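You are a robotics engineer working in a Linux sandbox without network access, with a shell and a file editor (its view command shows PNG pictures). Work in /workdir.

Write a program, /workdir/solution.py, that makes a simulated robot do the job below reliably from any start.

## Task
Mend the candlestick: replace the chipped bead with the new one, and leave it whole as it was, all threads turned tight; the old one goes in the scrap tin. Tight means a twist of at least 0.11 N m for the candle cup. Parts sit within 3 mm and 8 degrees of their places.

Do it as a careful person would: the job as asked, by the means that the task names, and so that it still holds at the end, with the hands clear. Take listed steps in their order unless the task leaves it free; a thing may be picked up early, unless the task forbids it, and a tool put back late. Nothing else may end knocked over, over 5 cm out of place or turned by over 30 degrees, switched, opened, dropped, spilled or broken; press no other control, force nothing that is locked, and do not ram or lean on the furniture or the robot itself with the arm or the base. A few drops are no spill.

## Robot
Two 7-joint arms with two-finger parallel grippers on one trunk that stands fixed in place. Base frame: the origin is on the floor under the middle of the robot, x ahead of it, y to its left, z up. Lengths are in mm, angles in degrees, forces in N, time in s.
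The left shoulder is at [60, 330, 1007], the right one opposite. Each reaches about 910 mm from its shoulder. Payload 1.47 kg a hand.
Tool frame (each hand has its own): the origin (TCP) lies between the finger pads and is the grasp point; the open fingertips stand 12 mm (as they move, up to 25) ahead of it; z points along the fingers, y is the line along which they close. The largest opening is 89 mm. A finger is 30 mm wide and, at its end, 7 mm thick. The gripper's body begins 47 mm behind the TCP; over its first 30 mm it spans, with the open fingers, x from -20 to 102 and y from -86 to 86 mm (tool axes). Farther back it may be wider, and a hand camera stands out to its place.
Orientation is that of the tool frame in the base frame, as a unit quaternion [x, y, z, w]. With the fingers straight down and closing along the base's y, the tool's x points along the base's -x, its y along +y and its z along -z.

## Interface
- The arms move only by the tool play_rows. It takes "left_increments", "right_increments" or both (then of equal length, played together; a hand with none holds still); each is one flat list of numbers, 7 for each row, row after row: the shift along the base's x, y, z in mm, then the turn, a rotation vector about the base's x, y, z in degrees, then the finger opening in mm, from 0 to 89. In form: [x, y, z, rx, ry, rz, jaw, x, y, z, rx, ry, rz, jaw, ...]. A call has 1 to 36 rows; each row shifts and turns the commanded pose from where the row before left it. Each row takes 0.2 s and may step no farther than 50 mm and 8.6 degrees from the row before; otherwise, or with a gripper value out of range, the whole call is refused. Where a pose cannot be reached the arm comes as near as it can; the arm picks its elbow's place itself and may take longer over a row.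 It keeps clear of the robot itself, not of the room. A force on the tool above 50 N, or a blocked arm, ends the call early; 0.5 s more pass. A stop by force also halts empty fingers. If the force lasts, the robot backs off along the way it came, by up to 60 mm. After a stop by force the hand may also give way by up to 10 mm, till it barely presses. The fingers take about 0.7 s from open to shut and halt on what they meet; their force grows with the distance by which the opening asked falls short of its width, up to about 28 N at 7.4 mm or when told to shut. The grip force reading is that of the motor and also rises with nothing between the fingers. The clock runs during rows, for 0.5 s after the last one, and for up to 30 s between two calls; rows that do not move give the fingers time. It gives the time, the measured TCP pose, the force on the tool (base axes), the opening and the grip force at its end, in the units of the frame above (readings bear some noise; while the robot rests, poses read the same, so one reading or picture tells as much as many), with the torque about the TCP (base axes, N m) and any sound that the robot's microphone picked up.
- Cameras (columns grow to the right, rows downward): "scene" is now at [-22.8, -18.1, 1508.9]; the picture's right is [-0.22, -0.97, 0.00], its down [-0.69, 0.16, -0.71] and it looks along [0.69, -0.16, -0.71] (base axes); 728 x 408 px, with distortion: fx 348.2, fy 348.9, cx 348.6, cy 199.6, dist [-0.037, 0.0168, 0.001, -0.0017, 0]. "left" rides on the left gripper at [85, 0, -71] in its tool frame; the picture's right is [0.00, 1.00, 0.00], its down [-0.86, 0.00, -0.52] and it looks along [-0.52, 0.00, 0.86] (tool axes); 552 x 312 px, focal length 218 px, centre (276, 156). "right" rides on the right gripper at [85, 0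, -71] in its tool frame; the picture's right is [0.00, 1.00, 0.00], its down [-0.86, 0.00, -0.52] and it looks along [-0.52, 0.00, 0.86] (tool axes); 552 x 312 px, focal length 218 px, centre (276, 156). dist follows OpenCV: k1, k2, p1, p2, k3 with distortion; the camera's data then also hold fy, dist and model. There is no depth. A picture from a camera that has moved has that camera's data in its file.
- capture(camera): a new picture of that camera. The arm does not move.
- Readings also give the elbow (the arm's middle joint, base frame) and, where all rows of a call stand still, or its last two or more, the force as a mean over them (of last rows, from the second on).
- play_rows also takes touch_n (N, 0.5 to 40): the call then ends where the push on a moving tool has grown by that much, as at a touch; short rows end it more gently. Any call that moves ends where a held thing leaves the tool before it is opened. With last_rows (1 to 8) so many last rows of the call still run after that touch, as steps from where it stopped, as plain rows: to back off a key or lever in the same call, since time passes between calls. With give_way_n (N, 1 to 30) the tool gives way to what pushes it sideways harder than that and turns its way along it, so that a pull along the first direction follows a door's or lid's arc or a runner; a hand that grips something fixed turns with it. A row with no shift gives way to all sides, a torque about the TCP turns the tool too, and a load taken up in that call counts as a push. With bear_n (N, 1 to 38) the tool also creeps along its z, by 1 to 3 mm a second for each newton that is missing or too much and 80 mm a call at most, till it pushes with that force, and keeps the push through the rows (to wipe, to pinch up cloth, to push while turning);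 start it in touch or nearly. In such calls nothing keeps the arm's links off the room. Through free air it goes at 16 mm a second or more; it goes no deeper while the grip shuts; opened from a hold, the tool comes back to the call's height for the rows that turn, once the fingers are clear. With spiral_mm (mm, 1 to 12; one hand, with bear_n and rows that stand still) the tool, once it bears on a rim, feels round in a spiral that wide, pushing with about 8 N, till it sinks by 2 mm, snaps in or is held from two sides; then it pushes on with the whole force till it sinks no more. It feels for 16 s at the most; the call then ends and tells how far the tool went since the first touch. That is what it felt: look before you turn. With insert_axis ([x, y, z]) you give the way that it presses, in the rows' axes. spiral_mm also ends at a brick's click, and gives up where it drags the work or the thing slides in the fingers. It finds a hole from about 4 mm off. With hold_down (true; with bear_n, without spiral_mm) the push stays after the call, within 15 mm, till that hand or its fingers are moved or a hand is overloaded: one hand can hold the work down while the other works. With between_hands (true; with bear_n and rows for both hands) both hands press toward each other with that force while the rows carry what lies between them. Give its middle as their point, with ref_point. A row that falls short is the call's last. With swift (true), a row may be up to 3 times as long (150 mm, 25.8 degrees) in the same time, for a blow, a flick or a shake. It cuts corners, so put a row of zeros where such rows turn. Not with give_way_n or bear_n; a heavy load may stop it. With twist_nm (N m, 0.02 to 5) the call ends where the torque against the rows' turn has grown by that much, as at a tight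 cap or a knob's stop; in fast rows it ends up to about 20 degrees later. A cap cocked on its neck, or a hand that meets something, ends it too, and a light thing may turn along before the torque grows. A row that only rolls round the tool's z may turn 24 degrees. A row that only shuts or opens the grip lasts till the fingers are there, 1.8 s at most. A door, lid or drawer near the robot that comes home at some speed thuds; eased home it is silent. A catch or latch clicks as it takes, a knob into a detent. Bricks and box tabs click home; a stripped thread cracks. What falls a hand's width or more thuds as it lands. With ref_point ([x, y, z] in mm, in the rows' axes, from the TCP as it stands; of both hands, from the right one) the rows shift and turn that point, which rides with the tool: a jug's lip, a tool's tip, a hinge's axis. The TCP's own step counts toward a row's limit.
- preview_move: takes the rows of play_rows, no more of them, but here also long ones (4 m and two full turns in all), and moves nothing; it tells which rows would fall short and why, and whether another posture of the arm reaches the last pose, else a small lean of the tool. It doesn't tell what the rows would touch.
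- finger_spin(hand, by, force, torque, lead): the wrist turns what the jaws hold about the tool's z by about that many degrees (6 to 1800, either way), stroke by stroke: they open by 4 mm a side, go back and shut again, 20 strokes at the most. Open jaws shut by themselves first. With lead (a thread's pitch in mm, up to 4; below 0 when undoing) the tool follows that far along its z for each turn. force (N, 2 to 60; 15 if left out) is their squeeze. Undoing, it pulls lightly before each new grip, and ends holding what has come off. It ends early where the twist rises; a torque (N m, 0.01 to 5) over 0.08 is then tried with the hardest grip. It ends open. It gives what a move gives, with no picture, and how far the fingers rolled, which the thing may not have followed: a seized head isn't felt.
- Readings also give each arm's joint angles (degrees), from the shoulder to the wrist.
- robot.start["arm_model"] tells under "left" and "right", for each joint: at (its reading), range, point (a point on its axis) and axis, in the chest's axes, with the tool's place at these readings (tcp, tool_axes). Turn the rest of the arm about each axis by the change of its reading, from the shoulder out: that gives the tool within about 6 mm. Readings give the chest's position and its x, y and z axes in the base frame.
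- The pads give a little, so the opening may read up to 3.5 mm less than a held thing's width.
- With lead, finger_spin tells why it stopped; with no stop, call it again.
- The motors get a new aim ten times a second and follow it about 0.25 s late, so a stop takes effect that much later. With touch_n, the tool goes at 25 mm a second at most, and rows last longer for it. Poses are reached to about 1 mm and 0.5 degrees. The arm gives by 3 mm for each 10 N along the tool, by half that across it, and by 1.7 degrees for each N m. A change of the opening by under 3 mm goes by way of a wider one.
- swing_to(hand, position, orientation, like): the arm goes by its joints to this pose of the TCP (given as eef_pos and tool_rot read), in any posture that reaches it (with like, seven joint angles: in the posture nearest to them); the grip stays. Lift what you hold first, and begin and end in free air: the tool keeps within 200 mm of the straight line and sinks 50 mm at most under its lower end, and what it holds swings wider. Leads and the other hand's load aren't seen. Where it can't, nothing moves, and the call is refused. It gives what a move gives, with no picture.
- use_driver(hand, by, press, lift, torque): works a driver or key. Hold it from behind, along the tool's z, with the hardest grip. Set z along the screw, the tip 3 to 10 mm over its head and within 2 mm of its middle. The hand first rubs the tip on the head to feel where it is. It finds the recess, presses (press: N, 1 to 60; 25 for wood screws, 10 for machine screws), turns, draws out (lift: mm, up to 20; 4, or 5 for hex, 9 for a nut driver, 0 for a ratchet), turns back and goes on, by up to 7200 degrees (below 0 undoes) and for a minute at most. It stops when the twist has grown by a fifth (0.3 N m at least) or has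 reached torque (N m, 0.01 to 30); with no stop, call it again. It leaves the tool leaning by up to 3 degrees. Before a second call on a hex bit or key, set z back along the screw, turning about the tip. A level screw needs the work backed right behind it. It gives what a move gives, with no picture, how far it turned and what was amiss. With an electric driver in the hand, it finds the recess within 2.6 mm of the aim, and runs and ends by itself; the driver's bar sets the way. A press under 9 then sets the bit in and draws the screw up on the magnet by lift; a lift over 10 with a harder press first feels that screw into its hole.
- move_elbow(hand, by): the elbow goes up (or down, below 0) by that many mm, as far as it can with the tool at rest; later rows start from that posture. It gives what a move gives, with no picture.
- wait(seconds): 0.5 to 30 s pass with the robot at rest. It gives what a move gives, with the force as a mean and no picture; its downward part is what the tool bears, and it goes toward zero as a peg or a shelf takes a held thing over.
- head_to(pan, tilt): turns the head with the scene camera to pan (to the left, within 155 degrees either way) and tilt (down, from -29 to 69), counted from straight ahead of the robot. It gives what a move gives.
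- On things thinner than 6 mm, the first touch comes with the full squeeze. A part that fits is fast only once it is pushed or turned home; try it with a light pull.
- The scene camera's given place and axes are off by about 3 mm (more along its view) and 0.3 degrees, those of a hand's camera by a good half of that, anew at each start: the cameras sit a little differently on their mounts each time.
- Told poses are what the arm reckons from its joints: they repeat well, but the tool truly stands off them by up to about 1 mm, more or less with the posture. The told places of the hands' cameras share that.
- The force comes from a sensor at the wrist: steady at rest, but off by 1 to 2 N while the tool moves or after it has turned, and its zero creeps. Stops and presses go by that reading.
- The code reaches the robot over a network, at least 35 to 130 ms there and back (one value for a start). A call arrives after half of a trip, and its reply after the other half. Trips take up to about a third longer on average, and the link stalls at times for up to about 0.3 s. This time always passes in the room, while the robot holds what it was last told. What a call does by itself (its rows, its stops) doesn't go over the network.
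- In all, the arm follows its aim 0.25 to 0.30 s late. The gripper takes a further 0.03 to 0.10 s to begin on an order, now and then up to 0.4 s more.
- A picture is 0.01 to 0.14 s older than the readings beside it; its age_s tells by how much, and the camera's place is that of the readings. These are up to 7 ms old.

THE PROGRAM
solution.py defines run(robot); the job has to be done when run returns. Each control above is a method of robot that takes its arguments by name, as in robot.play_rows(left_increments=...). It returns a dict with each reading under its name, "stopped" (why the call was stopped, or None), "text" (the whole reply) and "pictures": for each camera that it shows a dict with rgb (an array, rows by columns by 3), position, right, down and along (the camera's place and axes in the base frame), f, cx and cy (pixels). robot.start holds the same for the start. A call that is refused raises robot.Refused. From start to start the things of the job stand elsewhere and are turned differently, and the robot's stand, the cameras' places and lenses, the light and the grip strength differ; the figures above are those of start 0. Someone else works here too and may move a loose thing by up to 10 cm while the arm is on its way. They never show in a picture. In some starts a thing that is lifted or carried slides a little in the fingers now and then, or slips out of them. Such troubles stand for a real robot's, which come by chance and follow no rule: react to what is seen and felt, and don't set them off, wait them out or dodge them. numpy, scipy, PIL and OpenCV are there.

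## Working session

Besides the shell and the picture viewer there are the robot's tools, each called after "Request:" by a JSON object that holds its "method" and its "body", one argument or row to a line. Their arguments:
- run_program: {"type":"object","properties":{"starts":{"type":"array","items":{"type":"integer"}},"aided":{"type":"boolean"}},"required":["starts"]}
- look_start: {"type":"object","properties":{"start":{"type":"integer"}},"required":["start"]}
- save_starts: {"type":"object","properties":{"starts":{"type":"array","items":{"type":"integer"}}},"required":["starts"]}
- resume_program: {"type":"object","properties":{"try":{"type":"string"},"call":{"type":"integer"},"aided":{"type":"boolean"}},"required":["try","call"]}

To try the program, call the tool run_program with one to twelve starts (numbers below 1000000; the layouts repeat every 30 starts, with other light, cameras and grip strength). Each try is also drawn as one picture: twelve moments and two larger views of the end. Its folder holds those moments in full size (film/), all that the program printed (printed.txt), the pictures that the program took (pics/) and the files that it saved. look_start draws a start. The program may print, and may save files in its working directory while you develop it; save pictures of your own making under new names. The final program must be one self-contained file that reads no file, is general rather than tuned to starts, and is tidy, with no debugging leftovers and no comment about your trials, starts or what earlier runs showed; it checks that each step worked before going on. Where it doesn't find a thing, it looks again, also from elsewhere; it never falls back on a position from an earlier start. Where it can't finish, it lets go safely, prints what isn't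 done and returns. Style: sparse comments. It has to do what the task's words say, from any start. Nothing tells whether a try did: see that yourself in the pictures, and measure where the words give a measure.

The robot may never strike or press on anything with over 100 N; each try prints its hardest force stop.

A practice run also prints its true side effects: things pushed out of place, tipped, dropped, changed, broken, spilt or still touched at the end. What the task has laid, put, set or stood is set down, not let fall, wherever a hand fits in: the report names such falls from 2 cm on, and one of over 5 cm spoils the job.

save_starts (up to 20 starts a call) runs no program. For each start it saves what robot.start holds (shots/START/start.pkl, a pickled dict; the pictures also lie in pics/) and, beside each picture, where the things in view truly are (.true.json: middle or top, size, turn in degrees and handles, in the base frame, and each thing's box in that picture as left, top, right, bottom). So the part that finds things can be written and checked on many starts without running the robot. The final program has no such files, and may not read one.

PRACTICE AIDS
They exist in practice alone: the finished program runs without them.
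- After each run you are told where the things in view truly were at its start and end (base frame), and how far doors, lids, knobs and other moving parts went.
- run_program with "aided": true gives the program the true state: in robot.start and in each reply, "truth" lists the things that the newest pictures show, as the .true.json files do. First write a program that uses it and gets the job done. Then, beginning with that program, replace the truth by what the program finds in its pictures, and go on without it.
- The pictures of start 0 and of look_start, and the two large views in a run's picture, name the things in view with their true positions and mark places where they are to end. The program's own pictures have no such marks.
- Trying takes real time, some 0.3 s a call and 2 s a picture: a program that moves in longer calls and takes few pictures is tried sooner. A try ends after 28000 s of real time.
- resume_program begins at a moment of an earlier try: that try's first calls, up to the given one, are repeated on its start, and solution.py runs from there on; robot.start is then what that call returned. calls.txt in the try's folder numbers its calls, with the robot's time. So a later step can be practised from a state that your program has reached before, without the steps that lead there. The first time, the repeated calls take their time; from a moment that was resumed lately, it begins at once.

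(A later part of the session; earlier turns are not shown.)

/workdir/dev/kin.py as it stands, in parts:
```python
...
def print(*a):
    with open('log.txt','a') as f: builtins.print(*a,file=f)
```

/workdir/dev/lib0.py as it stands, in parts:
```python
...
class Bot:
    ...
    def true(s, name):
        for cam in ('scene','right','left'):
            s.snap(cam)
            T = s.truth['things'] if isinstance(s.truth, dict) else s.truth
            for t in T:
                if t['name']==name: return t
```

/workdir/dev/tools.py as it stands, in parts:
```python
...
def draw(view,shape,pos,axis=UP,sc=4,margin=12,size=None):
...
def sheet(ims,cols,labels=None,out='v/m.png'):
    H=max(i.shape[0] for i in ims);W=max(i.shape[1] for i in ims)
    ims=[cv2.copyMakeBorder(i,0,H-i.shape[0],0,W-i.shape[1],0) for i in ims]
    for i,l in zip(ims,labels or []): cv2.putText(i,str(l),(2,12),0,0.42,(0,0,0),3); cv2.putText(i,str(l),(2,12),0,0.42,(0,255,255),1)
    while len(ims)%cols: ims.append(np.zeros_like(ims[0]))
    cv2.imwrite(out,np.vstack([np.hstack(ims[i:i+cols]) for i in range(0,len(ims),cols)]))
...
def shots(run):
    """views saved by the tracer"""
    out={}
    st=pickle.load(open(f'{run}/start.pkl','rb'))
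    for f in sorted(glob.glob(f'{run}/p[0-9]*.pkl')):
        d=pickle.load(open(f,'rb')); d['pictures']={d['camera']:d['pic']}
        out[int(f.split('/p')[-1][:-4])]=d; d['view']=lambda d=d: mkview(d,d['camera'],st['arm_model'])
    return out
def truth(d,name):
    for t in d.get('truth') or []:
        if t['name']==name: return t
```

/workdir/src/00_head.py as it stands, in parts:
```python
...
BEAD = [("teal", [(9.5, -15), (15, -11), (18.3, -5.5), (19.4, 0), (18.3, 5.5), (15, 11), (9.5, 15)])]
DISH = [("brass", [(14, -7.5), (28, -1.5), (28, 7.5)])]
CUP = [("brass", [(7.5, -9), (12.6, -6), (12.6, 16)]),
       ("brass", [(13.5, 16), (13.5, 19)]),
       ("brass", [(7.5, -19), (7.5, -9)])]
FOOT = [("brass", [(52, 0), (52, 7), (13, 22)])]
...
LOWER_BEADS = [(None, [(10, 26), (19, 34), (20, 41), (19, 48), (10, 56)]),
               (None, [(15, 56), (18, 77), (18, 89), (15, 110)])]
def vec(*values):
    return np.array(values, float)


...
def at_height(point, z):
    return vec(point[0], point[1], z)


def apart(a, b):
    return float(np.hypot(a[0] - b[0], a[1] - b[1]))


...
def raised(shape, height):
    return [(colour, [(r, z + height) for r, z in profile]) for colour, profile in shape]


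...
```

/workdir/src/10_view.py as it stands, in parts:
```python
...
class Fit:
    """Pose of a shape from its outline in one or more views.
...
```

```bash
cd /workdir && cat dev/e8.py dev/trace.py dev/tools.py env.py mo.py lg.sh; ls runs
```

```text
def run(robot):
    rig=Rig(robot)
    views=[rig.view(c,p) for c,p in robot.start['pictures'].items()]
    for hand in rig.hands.values():
        pose=Pose(hand.shoulder+[430,0,130],-90*hand.sign)
        rig.call('swing_to',hand=hand.side,position=pose.pos.tolist(),orientation=Rotation.from_matrix(pose.rot).as_quat().tolist(),like=hand.posture(pose).tolist())
    views.append(rig.look('scene'))
    c=find_candlestick(views)
    hand=min(rig.hands.values(),key=lambda h:apart(h.shoulder,c))
    S=FOOT+LOWER_BEADS+[(None,p) for _,p in raised(BEAD,125)]+raised(DISH,147.5)+raised(CUP,169)
    a=hand.bearing(c); vs=[]
    for i,r in enumerate((-120,0,120)):
        p=Pose(at_height(c,975),a+r*hand.sign)
        hand.go(*([p.moved(-60*unit(at_height(c-hand.shoulder,0))+20*UP)] if i==0 else []),p)
        vs.append(rig.look(hand.side)); c=Fit(vs,S,c,calibrate=True,reach=12).pos
    rig.call('wait',seconds=1); rig.look(hand.side)
    for r in (120,0,-120):
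        p=Pose(at_height(c,949),a+r*hand.sign); hand.go(p); hand.settle(p); rig.look(hand.side)
    nb=np.array([t for t in robot.start['truth'] if t['name']=='new bead'][0]['centre'])
    hand.go(p.moved(26*UP))
    if hand.side=='right':
        hand.go(Pose(hand.shoulder+[430,0,130],-90*hand.sign)); hand=rig.hands['left']
    y=heading(nb-c)
    if abs(hand.roll(Pose(nb,y)))<125 and hand.stretch(Pose(at_height(nb,975),y))<645 and apart(nb,c)>125:
        hand.jaw=62
        hand.go(Pose(at_height(nb,975),y-35),Pose(nb+85*UP,y-35)); rig.look('left')
        hand.go(Pose(nb+50*UP,y+35)); rig.look('left')
        hand.go(Pose(nb+12*UP,y+35)); rig.look('left')


# ---- development tracer (not part of the final program)
import pickle, time, traceback
np.set_printoptions(precision=1, suppress=True, linewidth=250)
def LOG(*a):
    with open('log.txt', 'a') as f: print(*a, file=f)
NAMES = {'candlestick foot': 'foot', 'candle cup': 'cup', 'brass drip dish': 'dish', 'chipped bead': 'old', 'new bead': 'new', 'scrap tin': 'tin'}
class Traced:
    def __init__(s, robot):
        s.robot, s.start, s.Refused, s.n, s.seen = robot, robot.start, robot.Refused, 0, {}
        s.state = dict(robot.start)
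        pickle.dump(dict(robot.start), open('start.pkl', 'wb'))
    def __getattr__(s, name):
        def f(**k):
            try: r = getattr(s.robot, name)(**k)
            except s.Refused as e:
                LOG('   REFUSED', name, e); raise
            s.n += 1; s.state.update(r)
            h = k.get('hand') or next((x for x in SIDES if x + '_increments' in k), None)
            line = f"  {s.n} {s.state['time']} {name[:5]}"
            if name == 'capture':
                line += ' ' + k['camera']
                pickle.dump({**{a: b for a, b in s.state.items() if a not in ('pictures', 'arm_model')}, 'camera': k['camera'], 'pic': r['pictures'][k['camera']]}, open(f'p{s.n:03d}.pkl', 'wb'))
            elif h and h + '_eef_pos' in r:
                rows = np.reshape(k.get(h + '_increments', [0] * 7), (-1, 7))
                e = Rotation.from_matrix(Rotation.from_quat(r[h + '_tool_rot']).as_matrix() @ np.diag([1., -1, -1])).as_euler('ZYX', degrees=True)
                line += f" {h[0]} n{len(rows)} d{rows.sum(0)[[0, 1, 2, 5]]} j{rows[-1, 6]:.0f} " + ' '.join(f'{a[:5]}={b}' for a, b in k.items() if not isinstance(b, (list, str)))
                line += f" -> {r[h + '_eef_pos']} {e} F{r[h + '_wrist_force']} T{r[h + '_ft_torque'][2]} w{r[h + '_grip_width']} q{np.round(r[h + '_joint angles']).astype(int)}"
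            extra = [l[:110] for l in r['text'].split('\n') if not l.startswith(('left_', 'right_', 'left joints', 'right joints', 'chest', 'head', 'time', 'pictures'))]
            if name != 'capture' and extra: line += ' !' + ' '.join('TOUCH' + l[14:17] if 'force on the tool changed' in l else l for l in extra)
            for t in r.get('truth') or []:
                if t['name'] in NAMES:
                    v = (*map(int, t['centre']), int(t.get('yaw', 0)), int(t['tilt']))
                    if s.seen.get(t['name']) != v:
                        s.seen[t['name']] = v; line += f" <{NAMES[t['name']]} {' '.join(map(str, v))}>"
            LOG(' '.join(line.replace(',', '').replace('[ ', '[').split()))
            return r
        return f
def _brief(v):
    if isinstance(v, Pose): return f'Pose({v.pos} {v.yaw:.0f} {v.pitch:.0f})'
    if isinstance(v, Fit): return f'Fit({v.pos} ax{100 * v.axis} s{v.score:.2f})'
    if isinstance(v, (list, tuple)): return '[' + ' '.join(_brief(x) for x in v[:5]) + ']'
    if isinstance(v, float): return f'{v:.2f}'
    if isinstance(v, View): return 'view'
    if callable(v): return getattr(v, '__name__', 'f')
    return str(getattr(v, 'name', getattr(v, 'side', v)))
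def _wrap(cls, name):
    inner = getattr(cls, name)
    def f(self, *a, **k):
        LOG('>', name, *map(_brief, a)); t = time.process_time()
        try: r = inner(self, *a, **k)
        except Exception as e:
            LOG('<', name, 'RAISED', repr(e)); raise
        if r is not None: LOG('<', name, _brief(r), f'cpu {time.process_time() - t:.1f}')
        return r
    f.__name__ = name
    setattr(cls, name, f)
if 'Job' in globals():
    for _n, _f in list(vars(Job).items()):
        if type(_f).__name__ == 'function' and not _n.startswith('_') and _n not in ('heights', 'known_heights', 'risk', 'pose_cost', 'stack', 'grasp_pose', 'carry_pose', 'hover', 'best_pose', 'grasps', 'seat', 'grasp_for', 'arm_risk', 'on_rod', 'poses_for', 'lay_poses','spot_for_hand'): _wrap(Job, _n)
_fit = Fit.__init__
def _f2(self, views, *a, **k):
    _fit(self, views, *a, **k)
    if not getattr(Fit, 'quiet', False): LOG('   fit', len(views), _brief(self), np.round(views[0].mount, 2).tolist() if self.calibrate else '')
Fit.__init__ = _f2
_run = run
def run(robot):
    try: _run(Traced(robot))
    except Exception:
        LOG(traceback.format_exc()); print('CRASH', traceback.format_exc()[-600:])
import pickle,glob,json,sys,time
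np.set_printoptions(precision=2,suppress=True,linewidth=200)
def draw(view,shape,pos,axis=UP,sc=4,margin=12,size=None):
    rot=axes_about(axis); pts,n,col=outline(view,shape,pos,rot)
    allp=view.project(pos+np.vstack([revolve(p) for _,p in shape])@rot.T)
    H,W=view.open.shape
    x0,y0=np.clip(allp.min(0)-margin,0,[W-20,H-20]).astype(int); x1,y1=np.clip(allp.max(0)+margin,20,[W,H]).astype(int)
    if size: sc=size/max(x1-x0,y1-y0)
    im=np.clip(view.rgb*190*(0.7+0.3*view.open[...,None])+(1-view.open[...,None])*[30,0,30],0,255).astype(np.uint8)[y0:y1,x0:x1,::-1]
    im=cv2.resize(im,None,fx=sc,fy=sc,interpolation=cv2.INTER_CUBIC)
    if len(pts):
        px=view.project(pos+pts@rot.T)
        o,f=find_edges(view,px,n,col,2.5)
        for p,e,ff in zip(px,px+o[:,None]*n,f):
            a=tuple(np.round((p-[x0,y0]+.5)*sc-.5).astype(int)); b=tuple(np.round((e-[x0,y0]+.5)*sc-.5).astype(int))
            if ff: cv2.line(im,a,b,(255,0,0),1)
            cv2.circle(im,a,1,(0,0,255) if ff else (0,0,0),-1)
    return np.ascontiguousarray(im[::-1,::-1]) if W==552 else im
def sheet(ims,cols,labels=None,out='v/m.png'):
    H=max(i.shape[0] for i in ims);W=max(i.shape[1] for i in ims)
    ims=[cv2.copyMakeBorder(i,0,H-i.shape[0],0,W-i.shape[1],0) for i in ims]
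    for i,l in zip(ims,labels or []): cv2.putText(i,str(l),(2,12),0,0.42,(0,0,0),3); cv2.putText(i,str(l),(2,12),0,0.42,(0,255,255),1)
    while len(ims)%cols: ims.append(np.zeros_like(ims[0]))
    cv2.imwrite(out,np.vstack([np.hstack(ims[i:i+cols]) for i in range(0,len(ims),cols)]))
def bodies_of(d,model=None):
    out=[]
    for h in SIDES:
        p=np.array(d[h+'_eef_pos']);R=Rotation.from_quat(d[h+'_tool_rot']).as_matrix()
        out+=[(h,i,p+box(*b)@R.T) for i,b in enumerate(hand_boxes(d[h+'_grip_width']))]
        c=Chain((model or d['arm_model'])[h],np.array(d['chest position']),d['chest axes'])
        P=c.forward(np.array(d[h+'_joint angles']))[2]; cube=box(*[(-60,60)]*3)
        J=[P[1],P[3],P[5],p-250*R[:,2]]
        out+=[(h,99,np.vstack([a+cube,b+cube])) for a,b in zip(J,J[1:])]
    return out
def mkview(d,c,model=None): return View(d['pictures'][c],[b for h,i,b in bodies_of(d,model) if h!=c or i<6])
def start(s):
    d=pickle.load(open(f'/workdir/shots/{s}/start.pkl','rb')); T={}
    for c in ('scene','left','right'):
        for t in json.load(open(f'/workdir/shots/{s}/pics/000_{c}.true.json'))['things']: T[t['name']]=t
    return d,[mkview(d,c) for c in ('scene','left','right')],T

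def shots(run):
    """views saved by the tracer"""
    out={}
    st=pickle.load(open(f'{run}/start.pkl','rb'))
    for f in sorted(glob.glob(f'{run}/p[0-9]*.pkl')):
        d=pickle.load(open(f,'rb')); d['pictures']={d['camera']:d['pic']}
        out[int(f.split('/p')[-1][:-4])]=d; d['view']=lambda d=d: mkview(d,d['camera'],st['arm_model'])
    return out
def truth(d,name):
    for t in d.get('truth') or []:
        if t['name']==name: return t
import glob
for f in sorted(glob.glob('/workdir/src/*.py'))+['/workdir/dev/tools.py']: exec(compile(open(f).read(),f,'exec'))
import sys,cv2,numpy as np,pickle,glob
# usage: mo.py cols scale crop(x0,y0,x1,y1 or -) files...
cols=int(sys.argv[1]); sc=float(sys.argv[2]); crop=sys.argv[3]
ims=[]
for f in sys.argv[4:]:
    if f.endswith('.pkl'):
        d=pickle.load(open(f,'rb')); im=np.ascontiguousarray(d['pic']['rgb'][...,::-1])
    else: im=cv2.imread(f)
    hand=im.shape[1]==552
    if crop!='-':
        x0,y0,x1,y1=map(int,crop.split(',')); im=im[y0:y1,x0:x1]
    if hand: im=np.ascontiguousarray(im[::-1,::-1])
    im=cv2.resize(im,None,fx=sc,fy=sc,interpolation=cv2.INTER_CUBIC if sc>=1 else cv2.INTER_AREA)
    cv2.putText(im,'/'.join(f.split('/')[1:]).replace('pics/','')[-30:],(3,12),0,0.4,(0,0,255),1)
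    ims.append(im)
H=max(i.shape[0] for i in ims);W=max(i.shape[1] for i in ims)
ims=[cv2.copyMakeBorder(i,0,H-i.shape[0],0,W-i.shape[1],0) for i in ims]
while len(ims)%cols: ims.append(np.zeros_like(ims[0]))
cv2.imwrite('v/m.png',np.vstack([np.hstack(ims[i:i+cols]) for i in range(0,len(ims),cols)]))
R=$(ls -d runs/*|tail -1); cat $R/log.txt | sed 's/\.0,/,/g; s/ left / /; s/ndle cup/cup/; s/ick foot/foot/; s/ q \[[^]]*\]//; s/the force on the tool changed.*/TOUCH/'; tail -1 $R/calls.txt
002_start1
004_start0
005_start7
006_start7
007_start7
008_start7
009_start7
010_start22
010_start7
011_start0
011_start1
011_start14
011_start22
011_start23
011_start3
```

```bash
cd /workdir && for s in 0 1 3 14 22 23; do echo == $s; cut -c1-260 runs/011_start$s/log.txt | grep -v "^ *File\|^    " | head -42; done | head -150
```

```text
== 0
1 2.2 swing l n1 d[0 0 0 0] j0 -> [490.1 330.3 1136.7] [-90.1 -0.1 -0.1] F[-0.1 0.1 -0.1] T0.02 w88.7 q[ 0 -8 0 98 0 90 -90] <foot 691 -62 839 -129 0> <new 701 72 775 107 0> <dish 691 -62 907 -129 0> <cup 691 -62 929 -129 0> <old 691 -62 885 -129 0>
2 4.3 swing r n1 d[0 0 0 0] j0 -> [490.2 -331.2 1136.7] [90.1 -0. 0.2] F[1.6 2.0 0.7] T0.0 w88.7 q[ 1 -8 -1 98 0 90 -90] <tin 648 -217 774 -88 0>
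3 4.3 captu scene
4 8.4 play_ r n12 d[204.8 271.2 -161.7 53. ] j89 -> [693.7 -60.0 975.5] [142.9 0. -0.3] F[0.8 1.1 -0.4] T0.0 w88.7 q[ 21 59 8 26 -6 95 -118]
5 8.4 captu right
   fit 1 Fit([691.9 -64.8 760. ] ax[  0.   0. 100.] s0.80) [0.05, 1.25, -2.07, 0.01, -0.09, -0.06]
6 10.7 play_ r n7 d[ -1.8 -4.8 -0.5 -119.9] j89 -> [692.3 -63.8 974.9] [23. 0. 0.] F[1.5 2.7 1.0] T0.01 w88.7 q[26 56 -11 32 9 92 -3]
7 10.7 captu right
   fit 2 Fit([691.5 -63.2 760. ] ax[  0.   0. 100.] s0.78) [0.87, 0.2, -2.39, 0.03, -0.03, -0.03]
8 13.0 play_ r n7 d[ -0.8 0.6 0.1 -119.9] j89 -> [691.6 -63.6 975.2] [-97. 0. 0.] F[1.7 2.5 0.6] T0.0 w88.7 q[30 56 -23 32 19 93 115]
9 13.0 captu right
   fit 3 Fit([691.6 -62.5 760. ] ax[  0.   0. 100.] s0.74) [0.55, -1.26, -1.26, -0.03, 0.02, -0.0]
10 14.9 wait
11 14.9 captu right
12 16.1 play_ r n2 d[ 0.1 1. -26.1 -0.1] j89 -> [691.9 -62.5 948.5] [-96.9 -0. -0.2] F[1.5 2.2 0.5] T-0.02 w88.7 q[32 54 -24 42 19 87 113]
13 16.9 play_ r n1 d[-0.3 -0. 0.5 0. ] j89 -> [692.0 -62.6 949.0] [-96.9 0. 0. ] F[1.3 2.2 0.2] T0.0 w88.7 q[32 54 -24 42 19 87 113]
14 17.7 play_ r n1 d[-0.4 0.1 0. 0. ] j89 -> [691.4 -62.0 949.7] [-96.9 0.2 -0. ] F[2.0 2.1 0.5] T-0.01 w88.7 q[33 53 -24 43 19 86 113]
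15 18.6 play_ r n1 d[0.2 -0.5 -0.7 0. ] j89 -> [692.1 -62.6 948.3] [-96.9 0. 0. ] F[0.8 2.3 0.1] T-0.02 w88.7 q[32 53 -24 43 19 86 113]
16 19.5 play_ r n1 d[-0.5 0.1 0.7 0. ] j89 -> [690.8 -62.1 950.4] [-96.9 0.2 -0. ] F[1.4 2.2 -0.3] T-0.01 w88.7 q[33 53 -24 43 19 86 113]
17 20.2 play_ r n1 d[0.8 -0.4 -1.4 0. ] j89 -> [691.9 -62.6 947.6] [-96.9 0. 0. ] F[1.8 2.4 0.3] T0.0 w88.7 q[32 53 -24 43 19 86 113]
18 20.2 captu right
19 22.3 play_ r n7 d[-0.3 0.1 1.4 119.9] j89 -> [691.0 -62.9 949.4] [23.2 0. -0.1] F[2.5 3.2 0.6] T-0.01 w88.7 q[27 51 -9 44 7 85 -3]
20 23.1 play_ r n1 d[0.6 0.4 -0.4 0. ] j89 -> [692.1 -63.5 948.3] [23.1 0. -0.1] F[2.2 2.9 0.9] T0.0 w88.7 q[27 52 -9 44 7 85 -3]
21 23.9 play_ r n1 d[-0.5 1. 0.7 0. ] j89 -> [691.2 -62.0 949.7] [23.1 -0.1 -0.1] F[2.4 2.7 0.9] T-0.01 w88.7 q[27 52 -9 44 7 85 -3]
22 24.7 play_ r n1 d[0.4 -0.5 -0.7 0. ] j89 -> [691.2 -62.2 948.2] [23.1 0. -0.1] F[2.1 3.0 0.6] T-0.01 w88.7 q[27 52 -9 44 7 85 -3]
23 25.5 play_ r n1 d[0.4 -0.3 0.8 0. ] j89 -> [692.2 -62.2 949.3] [23.1 0. -0.1] F[2.0 3.1 0.4] T-0.01 w88.7 q[27 52 -9 43 7 86 -3]
24 26.3 play_ r n1 d[-0.6 -0.3 -0.3 0. ] j89 -> [692.3 -63.1 949.7] [23.1 -0.1 -0.1] F[2.3 3.0 0.4] T-0.01 w88.7 q[27 52 -9 43 7 85 -3]
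25 26.3 captu right
26 28.6 play_ r n7 d[-0.7 0.6 -0.7 120. ] j89 -> [691.2 -62.4 948.3] [142.8 -0.1 0.1] F[0.8 1.5 0.1] T-0.01 w88.7 q[ 19 52 10 44 -8 85 -117]
27 29.4 play_ r n1 d[0.4 -0.1 0.7 0. ] j89 -> [691.4 -62.1 948.7] [142.8 -0.1 0.1] F[0.7 1.4 -0.3] T0.0 w88.7 q[ 19 52 10 43 -8 86 -117]
28 30.2 play_ r n1 d[0.2 -0.4 0.3 0. ] j89 -> [691.2 -62.4 949.2] [142.8 -0.1 0.1] F[0.7 1.4 0.1] T0.0 w88.7 q[ 19 52 10 43 -8 86 -117]
29 31.0 play_ r n1 d[0.4 -0.1 -0.2 0. ] j89 -> [692.4 -62.4 949.3] [142.8 -0.1 0.1] F[0.7 1.5 0.2] T0.0 w88.7 q[ 19 52 10 42 -8 86 -117]
30 31.8 play_ r n1 d[-0.8 -0.1 -0.3 0. ] j89 -> [691.0 -63.3 949.8] [142.8 -0.1 0.1] F[0.8 1.1 0.2] T-0.01 w88.7 q[ 19 52 10 44 -8 85 -117]
31 32.6 play_ r n1 d[0.6 0.8 -0.8 0. ] j89 -> [691.2 -62.3 948.2] [142.8 -0.1 0.1] F[0.8 1.1 0.2] T-0.01 w88.7 q[ 19 52 10 43 -8 85 -117]
32 32.6 captu right
33 33.8 play_ r n2 d[0.4 -0.2 26.8 0.2] j89 -> [692.0 -62.1 975.2] [143.3 0.1 0.2] F[0.7 1.2 -0.2] T-0.01 w88.7 q[ 20 58 9 29 -8 94 -118]
34 37.0 play_ r n12 d[-202.2 -268. 161.7 -53.3] j89 -> [489.7 -330.4 1137.6] [89.8 -0. -0.3] F[1.0 2.5 0.6] T0.0 w88.7 q[ 5 -8 -4 98 -1 90 -89]
== 1
1 5.9 swing l n1 d[0 0 0 0] j0 -> [490.0 329.8 1137.1] [-89.8 0.2 0. ] F[1.2 -0.2 0.9] T0.07 w88.8 q[-2 -8 2 98 0 90 -90] <foot 531 173 839 -134 0> <new 658 182 775 34 0> <dish 531 173 907 -134 0> <cup 531 173 929 -134 0> <old 531 173 885 -134 0> <tin 604 28 7
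2 8.5 swing r n1 d[0 0 0 0] j0 -> [490.5 -329.0 1136.4] [90.1 -0.2 0.1] F[0.4 0.3 -0.4] T0.0 w88.8 q[ 6 -8 -5 98 0 90 -90]
3 8.5 captu scene
4 11.5 play_ l n9 d[ 40.2 -155.1 -162.1 -48.4] j89 -> [530.3 175.4 974.5] [-138.5 0.1 -0.1] F[1.0 0.0 0.2] T0.03 w88.8 q[ 10 5 9 110 -1 65 -120]
5 11.5 captu left
   fit 1 Fit([532.1 173.7 760. ] ax[  0.   0. 100.] s0.89) [0.01, -0.31, 0.5, -0.05, 0.06, 0.04]
6 13.9 play_ l n8 d[ 1.8 -1.7 0.5 120.3] j89 -> [532.5 173.5 975.5] [-18.1 -0.2 -0.1] F[1.9 -0.2 1.0] T0.1 w88.8 q[13 5 5 110 0 65 0]
7 13.9 captu left
   fit 2 Fit([532.7 172.1 760. ] ax[  0.   0. 100.] s0.76) [-1.56, -0.95, -0.18, -0.09, 0.03, 0.04]
8 16.2 play_ l n7 d[ 0.2 -1.4 -0.5 119.8] j89 -> [532.4 172.2 975.0] [101.6 -0.2 0.1] F[1.2 -0.1 0.6] T0.06 w88.8 q[18 5 1 109 0 66 120]
9 16.2 captu left
   fit 3 Fit([532.9 172.5 760. ] ax[  0.   0. 100.] s0.80) [-1.45, -0.63, -0.48, -0.12, -0.01, 0.02]
10 18.1 wait
11 18.1 captu left
12 19.3 play_ l n2 d[ 0.5 0.4 -26. 0.3] j89 -> [533.0 173.2 948.9] [102. -0.1 0.1] F[1.0 -0.1 0.6] T0.07 w88.8 q[17 6 1 112 0 62 120]
13 20.1 play_ l n1 d[-0.1 -0.7 0.1 0. ] j89 -> [532.8 172.1 948.9] [102. -0.1 0.1] F[1.3 -0.1 0.5] T0.06 w88.8 q[18 6 1 112 0 62 121]
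14 20.9 play_ l n1 d[0.1 0.4 0.1 0. ] j89 -> [532.9 172.3 948.9] [102. -0.1 0.1] F[1.2 0.0 0.7] T0.07 w88.8 q[18 6 1 112 0 62 121]
15 20.9 captu left
16 23.1 play_ l n8 d[ -0. 0.2 0.1 -120.3] j89 -> [533.3 172.6 948.9] [-18.2 0.1 0.1] F[1.5 -0.3 1.0] T0.1 w88.8 q[12 7 7 112 -1 62 1]
17 24.0 play_ l n1 d[-0.4 -0.1 0.1 0. ] j89 -> [532.2 172.5 948.8] [-18.1 0.1 0.1] F[1.6 0.1 0.8] T0.1 w88.8 q[12 6 7 112 -1 61 1]
18 24.8 play_ l n1 d[0.7 -0. 0.2 0. ] j89 -> [533.4 172.6 949.0] [-18.1 0.1 0.1] F[1.7 -0.2 0.7] T0.1 w88.8 q[12 7 7 112 -1 62 1]
19 25.6 play_ l n1 d[-0.5 -0.1 0. 0. ] j89 -> [533.3 172.6 949.0] [-18.1 0.1 0.1] F[1.8 -0.3 0.8] T0.1 w88.8 q[12 7 7 112 -1 62 1]
20 26.4 play_ l n1 d[-0.4 -0.1 0. 0. ] j89 -> [532.2 172.3 949.3] [-18.1 0.1 0.1] F[1.8 0.0 0.8] T0.09 w88.8 q[12 6 7 112 -1 61 1]
21 27.2 play_ l n1 d[0.7 0.2 -0.3 0. ] j89 -> [533.1 172.4 949.1] [-18.1 0.1 0.1] F[1.8 0.0 0.9] T0.09 w88.8 q[12 7 7 112 -1 62 1]
22 27.2 captu left
23 29.5 play_ l n8 d[ -0.2 0.1 -0.1 -120.2] j89 -> [533.0 172.8 949.5] [-138.7 0.1 -0.3] F[0.7 0.1 0.4] T0.04 w88.8 q[ 6 7 13 112 -2 62 -119]
24 30.3 play_ l n1 d[-0.1 -0.3 -0.5 0. ] j89 -> [533.1 171.6 948.3] [-138.7 0.1 -0.3] F[0.5 -0.1 0.2] T0.04 w88.8 q[ 6 7 13 112 -2 62 -119]
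25 31.1 play_ l n1 d[-0.2 0.9 0.7 0. ] j89 -> [533.0 172.9 949.3] [-138.7 0.1 -0.3] F[0.6 -0.1 0.1] T0.04 w88.8 q[ 6 7 13 112 -2 62 -119]
26 31.9 play_ l n1 d[-0.1 -0.4 -0.3 0. ] j89 -> [533.0 172.7 949.1] [-138.7 0.1 -0.3] F[0.6 -0.2 0.1] T0.03 w88.8 q[ 6 7 13 112 -2 62 -119]
27 31.9 captu left
28 33.0 play_ l n2 d[-0.1 -0.2 25.9 0.4] j89 -> [532.6 172.7 975.0] [-138.2 -0.3 0.1] F[0.8 0.1 0.3] T0.03 w88.8 q[ 6 5 13 109 -1 66 -119]
   REFUSED play_rows row 1 steps farther than a row can; nothing moved
Traceback (most recent call last):
Refused: row 1 steps farther than a row can; nothing moved

== 3
1 2.6 swing l n1 d[0 0 0 0] j0 -> [490.6 330.1 1136.8] [-89.9 0. -0.2] F[-1.3 2.8 -4.0] T-0.02 w88.7 q[ 1 -8 -1 97 0 90 -90] <foot 638 80 839 -83 0> <new 632 205 775 72 0> <dish 638 80 907 -83 0> <cup 638 80 929 -83 0> <old 638 80 885 -83 0> <tin 552 -68 774 -
2 4.5 swing r n1 d[0 0 0 0] j0 -> [489.8 -330.5 1137.2] [89.9 0. 0.2] F[0.0 -0.8 0.6] T-0.01 w88.7 q[ 1 -8 -1 97 0 90 -90]
3 4.5 captu scene
4 8.3 play_ l n11 d[147.4 -249.3 -161.9 -53.4] j89 -> [637.5 80.1 975.6] [-143.3 0. 0.3] F[-0.7 1.4 -1.9] T-0.01 w88.7 q[ 16 33 11 71 -6 77 -117]
5 8.3 captu left
   fit 1 Fit([637.4  81.9 760. ] ax[  0.   0. 100.] s0.85) [-0.02, 0.73, -1.22, -0.04, 0.05, 0.03]
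6 10.5 play_ l n7 d[-0.1 1.8 -0.6 119.9] j89 -> [637.5 81.9 974.6] [-23.3 0. 0.1] F[-2.0 3.7 -5.7] T-0.02 w88.7 q[28 32 -7 71 4 76 -2]
7 10.5 captu left
   fit 2 Fit([637.3  81.  760. ] ax[  0.   0. 100.] s0.89) [-0.78, 0.17, -1.54, -0.05, 0.09, 0.07]
8 12.8 play_ l n7 d[-0.2 -0.9 0.4 119.9] j89 -> [637.2 80.9 975.6] [96.6 -0.1 -0.1] F[-1.4 2.9 -3.9] T-0.02 w88.7 q[40 34 -25 71 14 78 113]
9 12.8 captu left
   fit 3 Fit([637.4  80.9 760. ] ax[  0.   0. 100.] s0.90) [-0.95, -0.08, -1.66, -0.1, 0.12, 0.09]
10 14.8 wait
11 14.8 captu left
12 15.9 play_ l n2 d[ 0.2 -0.1 -26.7 0.1] j89 -> [637.1 81.0 948.7] [96.5 -0.1 -0.1] F[-0.9 3.2 -3.8] T0.0 w88.7 q[42 35 -27 75 16 74 111]
13 16.8 play_ l n1 d[0.3 -0.1 0.3 0. ] j89 -> [637.5 80.6 948.6] [96.5 -0.1 -0.1] F[-1.3 2.8 -4.1] T-0.02 w88.7 q[42 35 -27 74 16 74 111]
14 17.6 play_ l n1 d[-0.1 0.3 0.4 0. ] j89 -> [637.4 80.6 949.6] [96.5 -0.1 -0.1] F[-1.4 2.9 -4.0] T-0.02 w88.7 q[42 35 -27 74 16 74 111]
15 18.4 play_ l n1 d[0. 0.3 -0.6 0. ] j89 -> [637.5 81.6 948.6] [96.5 -0.1 -0.1] F[-1.2 2.9 -4.0] T-0.02 w88.7 q[42 35 -27 75 16 74 111]
16 19.2 play_ l n1 d[-0.1 -0.7 0.4 0. ] j89 -> [637.3 80.3 948.9] [96.5 -0.1 -0.1] F[-1.6 2.7 -4.0] T-0.02 w88.7 q[42 35 -27 74 16 74 111]
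17 20.1 play_ l n1 d[0.1 0.6 0.1 0. ] j89 -> [637.6 81.8 949.1] [96.5 -0.1 -0.1] F[-1.3 2.7 -3.9] T-0.02 w88.7 q[42 35 -27 74 16 74 111]
18 20.1 captu left
19 22.2 play_ l n7 d[ -0.2 -0.9 -0.1 -119.9] j89 -> [637.5 80.8 949.3] [-23.2 -0.2 -0.1] F[-2.0 4.0 -5.8] T-0.02 w88.7 q[27 33 -6 75 3 72 -2]
20 22.2 captu left
21 24.5 play_ l n8 d[ -0.1 0.1 -0.3 -120.2] j89 -> [637.2 80.7 949.0] [-143.6 0. -0.1] F[-0.6 1.3 -2.2] T-0.02 w88.7 q[ 14 33 13 75 -8 73 -116]
22 25.3 play_ l n1 d[0.2 0.2 0. 0. ] j89 -> [637.1 80.6 949.3] [-143.5 0.1 0. ] F[-0.5 1.4 -2.1] T-0.01 w88.7 q[ 14 33 13 75 -8 73 -116]
23 26.1 play_ l n1 d[0.3 0.3 -0.3 0. ] j89 -> [637.1 80.6 949.2] [-143.5 0.1 0. ] F[-0.6 1.3 -2.2] T-0.02 w88.7 q[ 14 33 13 75 -8 73 -116]
24 26.9 play_ l n1 d[0.3 0.3 -0.2 0. ] j89 -> [638.5 81.8 949.0] [-143.4 0.1 0. ] F[-0.8 1.2 -2.1] T-0.01 w88.7 q[ 14 34 13 74 -8 73 -116]
25 27.8 play_ l n1 d[-1.1 -0.9 0. 0. ] j89 -> [637.2 80.8 949.2] [-143.5 0.1 0. ] F[-0.7 1.3 -2.0] T-0.01 w88.7 q[ 14 33 13 75 -8 73 -116]
26 27.8 captu left
27 28.9 play_ l n2 d[0.2 0.1 25.8 0.1] j89 -> [637.2 81.2 974.8] [-143.5 0.1 0. ] F[-0.7 1.2 -2.1] T-0.02 w88.7 q[ 15 33 13 71 -7 77 -116]
== 14
1 2.6 swing l n1 d[0 0 0 0] j0 -> [490.7 330.0 1137.0] [-89.8 0. -0.2] F[-1.1 -2.9 -1.3] T-0.02 w88.8 q[ 2 -8 -2 97 0 90 -90] <foot 522 86 839 -57 0> <new 685 87 775 60 0> <dish 522 86 907 -57 0> <cup 522 86 929 -57 0> <old 522 86 885 -57 0> <tin 541 -80 774 -
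2 4.4 swing r n1 d[0 0 0 0] j0 -> [490.0 -329.9 1136.8] [89.8 0. 0. ] F[-0.4 0.2 1.3] T0.0 w88.8 q[ 1 -8 0 98 0 90 -90]
3 4.4 captu scene
4 7.9 play_ l n11 d[ 29.6 -242.2 -161.9 -57.7] j89 -> [519.8 87.4 975.4] [-147.7 -0. 0.1] F[-0.8 -0.7 0.0] T-0.02 w88.8 q[ 18 9 11 104 -2 66 -118]
5 7.9 captu left
   fit 1 Fit([524.   87.6 760. ] ax[  0.   0. 100.] s0.84) [0.01, 1.02, -1.71, -0.03, 0.06, 0.04]
6 10.1 play_ l n7 d[ 4.2 0.2 -0.4 119.9] j89 -> [523.9 87.1 975.2] [-27.7 0.1 0.1] F[-1.8 -3.7 -1.8] T-0.04 w88.8 q[24 10 4 103 -1 67 1]
7 10.1 captu left
   fit 2 Fit([522.3  87.4 760. ] ax[  0.   0. 100.] s0.73) [0.63, -0.19, -2.68, 0.01, 0.1, 0.05]
8 12.4 play_ l n7 d[-1.6 0.3 -0.2 119.9] j89 -> [522.1 87.9 975.3] [92.3 -0.1 -0.1] F[-0.7 -2.7 -1.4] T-0.03 w88.8 q[31 10 -4 104 1 66 120]
9 12.4 captu left
   fit 3 Fit([522.4  87.7 760. ] ax[  0.   0. 100.] s0.78) [0.36, -0.04, -3.11, -0.04, 0.15, 0.08]
10 14.3 wait
11 14.3 captu left
12 15.6 play_ l n2 d[ 0.2 -0.3 -26.1 0.1] j89 -> [522.6 87.8 948.6] [92.1 -0.2 -0. ] F[-0.7 -2.6 -1.4] T-0.03 w88.8 q[31 11 -4 107 1 62 119]
13 15.6 captu left
14 17.7 play_ l n7 d[ -0.2 -0.1 0.4 -119.9] j89 -> [523.0 87.9 949.1] [-27.7 0. 0. ] F[-1.5 -3.4 -2.1] T-0.03 w88.8 q[22 11 6 107 -1 62 1]
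15 18.5 play_ l n1 d[-0.6 -0.2 -0.1 0. ] j89 -> [521.9 87.5 949.2] [-27.5 -0. -0.1] F[-1.5 -3.2 -2.2] T-0.03 w88.8 q[22 11 6 107 -1 62 1]
16 19.3 play_ l n1 d[0.5 0.2 -0.2 0. ] j89 -> [522.0 87.6 949.1] [-27.5 -0. -0.1] F[-1.4 -3.3 -2.3] T-0.04 w88.8 q[22 11 6 107 -1 62 1]
17 20.2 play_ l n1 d[0.4 0.1 -0.1 0. ] j89 -> [523.1 87.8 949.2] [-27.5 -0. -0.1] F[-1.5 -3.7 -2.1] T-0.03 w88.8 q[22 11 6 107 -1 62 1]
18 21.0 play_ l n1 d[-0.7 -0.1 -0.2 0. ] j89 -> [521.7 87.4 949.1] [-27.5 -0. -0.1] F[-1.4 -3.6 -2.3] T-0.04 w88.8 q[22 11 6 107 -1 62 1]
19 22.0 play_ l n1 d[0.7 0.3 -0.1 0. ] j89 -> [522.8 88.1 948.5] [-27.5 -0. -0.1] F[-1.8 -3.5 -2.1] T-0.04 w88.8 q[22 11 6 107 -1 62 1]
20 22.0 captu left
21 24.3 play_ l n8 d[ -0.4 -0.4 0.5 -120.2] j89 -> [521.9 87.5 949.4] [-148. 0.1 0.1] F[-0.9 -1.2 -1.0] T0.0 w88.8 q[ 12 11 17 107 -4 62 -118]
22 25.1 play_ l n1 d[0.5 0.2 -0.4 0. ] j89 -> [522.8 87.5 948.5] [-147.8 0.1 0.1] F[-0.8 -0.8 -0.5] T0.0 w88.8 q[ 12 11 16 107 -4 62 -118]
23 26.0 play_ l n1 d[-0.4 0.2 0.5 0. ] j89 -> [521.9 87.3 949.5] [-147.8 0.1 0.1] F[-0.7 -0.5 -0.5] T-0.01 w88.8 q[ 12 11 17 107 -4 62 -118]
24 26.8 play_ l n1 d[0.5 0.4 -0.5 0. ] j89 -> [523.1 88.7 949.3] [-147.8 0.1 0.1] F[-0.8 -1.0 -0.5] T-0.01 w88.8 q[ 12 11 16 107 -4 62 -118]
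25 27.6 play_ l n1 d[-0.7 -1. -0.3 0. ] j89 -> [522.1 87.5 948.3] [-147.8 0.1 0.1] F[-0.9 -1.0 -0.1] T-0.01 w88.8 q[ 12 11 17 107 -4 62 -118]
26 28.4 play_ l n1 d[0.3 0.2 0.7 0. ] j89 -> [522.1 87.6 949.7] [-147.8 0.1 0.1] F[-0.8 -1.4 -0.5] T-0.01 w88.8 q[ 12 11 17 107 -4 62 -118]
27 28.4 captu left
28 29.6 play_ l n2 d[0.3 0.1 25.3 0.1] j89 -> [522.9 88.0 974.9] [-147.8 0. 0.3] F[-0.6 -1.6 -0.4] T-0.01 w88.8 q[ 12 10 17 104 -3 66 -118]
   REFUSED play_rows row 1 steps farther than a row can; nothing moved
Traceback (most recent call last):
Refused: row 1 steps farther than a row can; nothing moved

== 22
1 2.3 swing l n1 d[0 0 0 0] j0 -> [490.5 330.5 1137.0] [-90. 0. -0.2] F[-0.4 -0.1 0.1] T0.0 w88.7 q[ 1 -8 -1 97 0 90 -90] <foot 544 -47 839 -83 0> <new 641 77 775 157 0> <dish 544 -47 907 -83 0> <cup 544 -47 929 -83 0> <old 544 -47 885 -83 0> <tin 539 -230 774
2 4.9 swing r n1 d[0 0 0 0] j0 -> [490.2 -330.3 1137.7] [89.8 0.1 -0.1] F[0.1 1.3 0.2] T0.0 w88.7 q[ 2 -8 -2 97 0 90 -90]
3 4.9 captu scene
4 8.6 play_ r n12 d[ 52.3 282.8 -162.7 60.5] j89 -> [542.4 -46.5 974.0] [150.2 -0.2 0.2] F[0.3 0.7 0.0] T0.0 w88.7 q[ 19 18 13 94 -4 69 -117]
5 8.6 captu right
   fit 1 Fit([545.  -48.4 760. ] ax[  0.   0. 100.] s0.76) [-0.02, 2.24, -3.76, -0.0, -0.04, -0.02]
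6 10.9 play_ r n7 d[ 2.6 -1.9 1. -119.9] j89 -> [544.4 -48.8 975.3] [30.4 0.2 0.1] F[-0.2 2.0 0.0] T0.0 w88.7 q[30 17 0 93 0 70 0]
7 10.9 captu right
```

View /workdir/start0/pics/000_scene.png

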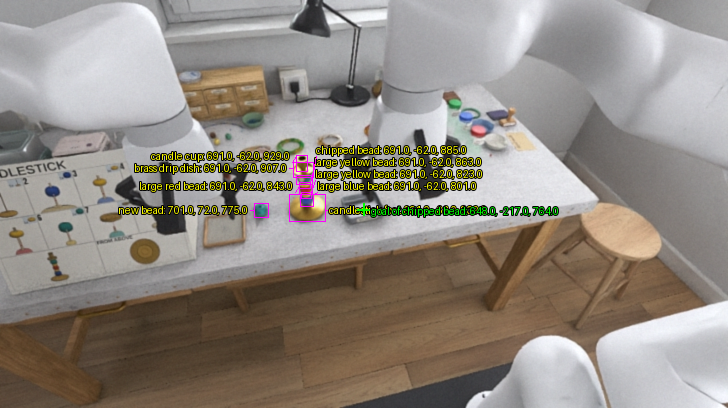

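```bash
cd /workdir && cat > t1.py <<'E'
from env import *
S=FOOT+LOWER_BEADS+[(None,p) for _,p in raised(BEAD,125)]+raised(DISH,147.5)+raised(CUP,169)
ims=[];lab=[]
for s in (0,3,22):
    D=shots(f'runs/011_start{s}'); ks=[k for k in D if D[k]['camera']!='scene']
    vs=[D[k]['view']() for k in ks[:7]]
    c=at_height(truth(D[ks[0]],'candle cup')['centre'],760)
    f=Fit(vs[:3],S,c,calibrate=True); print(s,c,f.pos,vs[0].mount,f.score)
    g=Fit(vs[4:7],S,c,calibrate=True); print(s,c,g.pos,vs[4].mount,g.score)
    for v in (vs[0],vs[2]): ims.append(draw(v,S,f.pos,size=440)); lab.append(s)
    ims.append(draw(vs[5],S,g.pos,size=440)); lab.append(s)
sheet(ims,3,lab)
E
python t1.py
```

```text
0 [691. -62. 760.] [691.6 -62.5 760. ] [ 0.52 -1.38 -1.06 -0.04  0.03  0.  ] 0.7480464031378009
0 [691. -62. 760.] [691.53 -62.6  760.  ] [ 0.35 -1.85  0.31 -0.01  0.06  0.03] 0.7256805227637959
3 [638.  80. 760.] [637.42  80.94 760.  ] [-0.96 -0.07 -1.63 -0.1   0.12  0.09] 0.8956246823548832
3 [638.  80. 760.] [637.46  80.9  760.  ] [-0.7  -0.17 -1.34 -0.09  0.1   0.07] 0.8329533663235602
22 [544. -47. 760.] [543.81 -47.58 760.  ] [-0.38  0.46 -3.56 -0.04  0.01  0.01] 0.6848630818397298
22 [544. -47. 760.] [543.77 -47.32 760.  ] [-0.75 -0.75 -2.16 -0.13  0.07  0.06] 0.7084498225334849
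```

View /workdir/v/m.png

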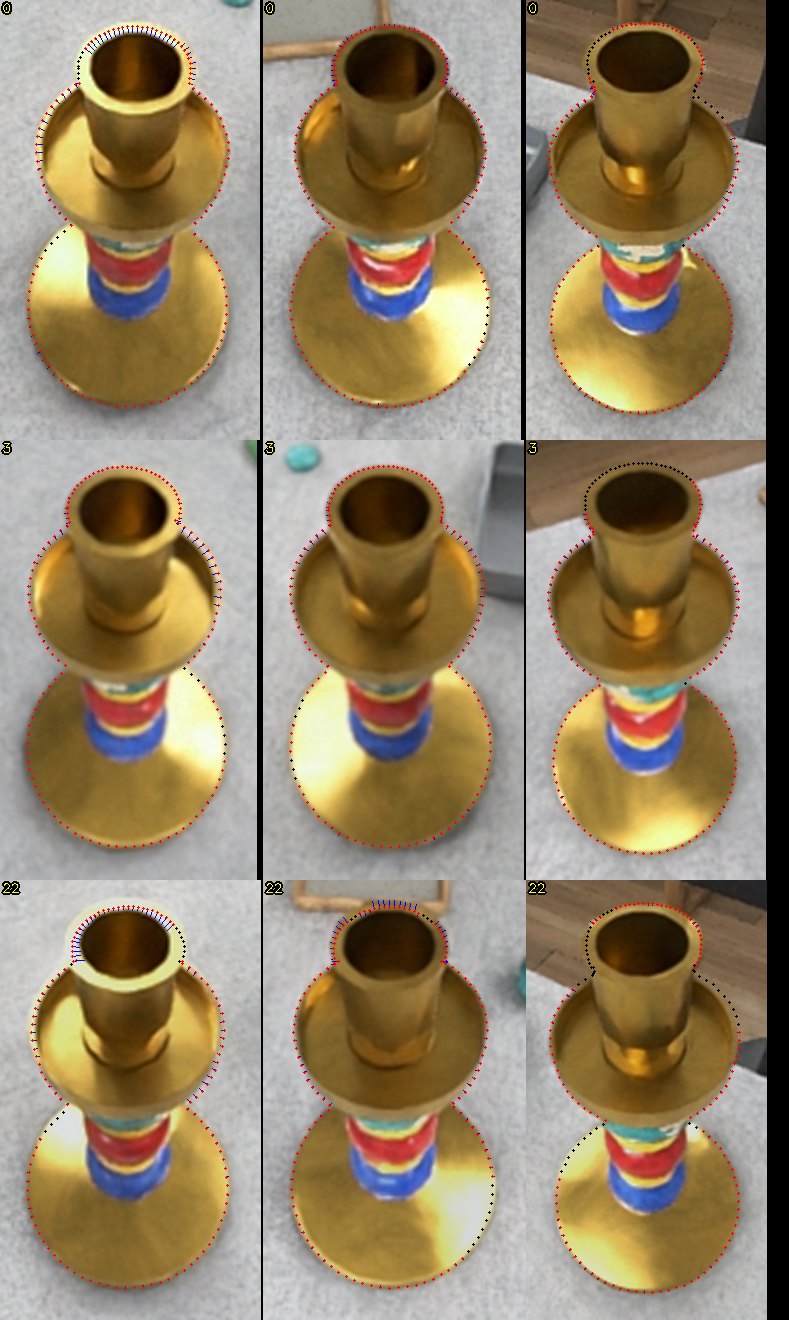

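```bash
cd /workdir && cat > t2.py <<'E'
from env import *
L=vec(60,330,1007);R=vec(60,-330,1007)
for s in range(30):
    T={}
    for c in ('scene','left','right'):
        for t in json.load(open(f'/workdir/shots/{s}/pics/000_{c}.true.json'))['things']: T[t['name']]=t
    if s==0: print(list(T))
    o=f'{s:2d}'
    for n in ('candlestick foot','new bead','scrap tin'):
        if n not in T: o+=' -'*10; continue
        p=T[n]['centre']; o+=f" | {p[0]:4.0f} {p[1]:4.0f} L{apart(p,L):4.0f} R{apart(p,R):4.0f}"
    print(o,f"{T['scrap tin']['yaw']:.0f}" if 'scrap tin' in T else '')
E
python t2.py
```

```text
['candlestick foot', 'large blue bead', 'large yellow bead', 'large red bead', 'new bead', 'brass drip dish', 'candle cup', 'chipped bead', 'stick scrap']
 0 |  691  -62 L 743 R 686 |  701   72 L 691 R 757 - - - - - - - - - - 
 1 |  531  173 L 496 R 689 |  658  182 L 616 R 787 |  604   28 L 622 R 651 -173
 2 |  657  154 L 622 R 769 |  656  298 L 597 R 866 |  494  197 L 454 R 683 84
 3 |  638   80 L 630 R 709 |  632  205 L 585 R 783 |  552  -68 L 633 R 557 -96
 4 |  627  -51 L 683 R 632 |  579  215 L 532 R 753 |  468 -146 L 627 R 448 -111
 5 |  626   48 L 632 R 681 |  764  106 L 739 R 828 |  619 -123 L 720 R 596 -69
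 6 |  672  150 L 638 R 778 |  841   67 L 824 R 876 |  681  -75 L 741 R 671 -122
 7 |  543   32 L 568 R 604 |  536  162 L 505 R 685 |  520 -124 L 646 R 504 -69
 8 |  589   70 L 589 R 663 |  686  236 L 633 R 844 |  586 -160 L 719 R 553 -83
 9 |  586  184 L 546 R 735 |  741  151 L 704 R 834 |  576  -27 L 627 R 598 -96
10 |  634   90 L 622 R 711 |  633  211 L 585 R 788 |  620  -89 L 699 R 610 -101
11 |  504   95 L 502 R 615 |  590  241 L 537 R 779 |  486 -122 L 621 R 474 -100
12 |  567  104 L 555 R 667 |  743   91 L 724 R 802 |  561  -95 L 657 R 553 -102
13 |  545   16 L 578 R 596 |  603  108 L 587 R 698 |  559 -137 L 683 R 535 -89
14 |  522   86 L 522 R 622 |  685   87 L 671 R 751 |  541  -80 L 632 R 542 -84
15 |  599   88 L 591 R 682 |  680  260 L 624 R 856 - - - - - - - - - - 
16 |  672  202 L 625 R 811 |  635  103 L 618 R 720 - - - - - - - - - - 
17 |  534  101 L 526 R 641 |  552  235 L 501 R 749 |  553  -98 L 653 R 545 -66
18 |  680  -60 L 732 R 676 |  629  169 L 591 R 757 |  535 -140 L 668 R 512 -102
19 |  627   40 L 637 R 677 |  609  174 L 571 R 745 |  542 -130 L 666 R 522 -114
20 |  590  -34 L 643 R 607 |  705   65 L 697 R 756 - - - - - - - - - - 
21 |  608  234 L 556 R 786 |  508  341 L 448 R 807 |  519  -33 L 585 R 547 -102
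22 |  544  -47 L 614 R 561 |  641   77 L 634 R 709 |  539 -230 L 737 R 489 -101
23 |  657  -14 L 689 R 675 |  798  136 L 763 R 873 |  620 -164 L 747 R 584 -89
24 |  586   13 L 614 R 628 |  580 -105 L 678 R 567 |  539 -209 L 721 R 494 -81
25 |  649   54 L 650 R 703 |  778  161 L 738 R 870 |  627 -127 L 728 R 602 -89
26 |  616   44 L 625 R 670 |  741   95 L 720 R 803 - - - - - - - - - - 
27 |  603  -30 L 651 R 620 |  694   88 L 679 R 759 - - - - - - - - - - 
28 |  609  197 L 565 R 761 |  807  107 L 780 R 865 |  566  -33 L 623 R 587 -113
29 |  673  -76 L 735 R 664 |  452  182 L 419 R 645 |  522 -230 L 726 R 473 -114
```

```bash
cd /workdir && python mo.py 2 1 - runs/011_start{1,3,14,23}/p003.pkl
```

```text
(no output)
```

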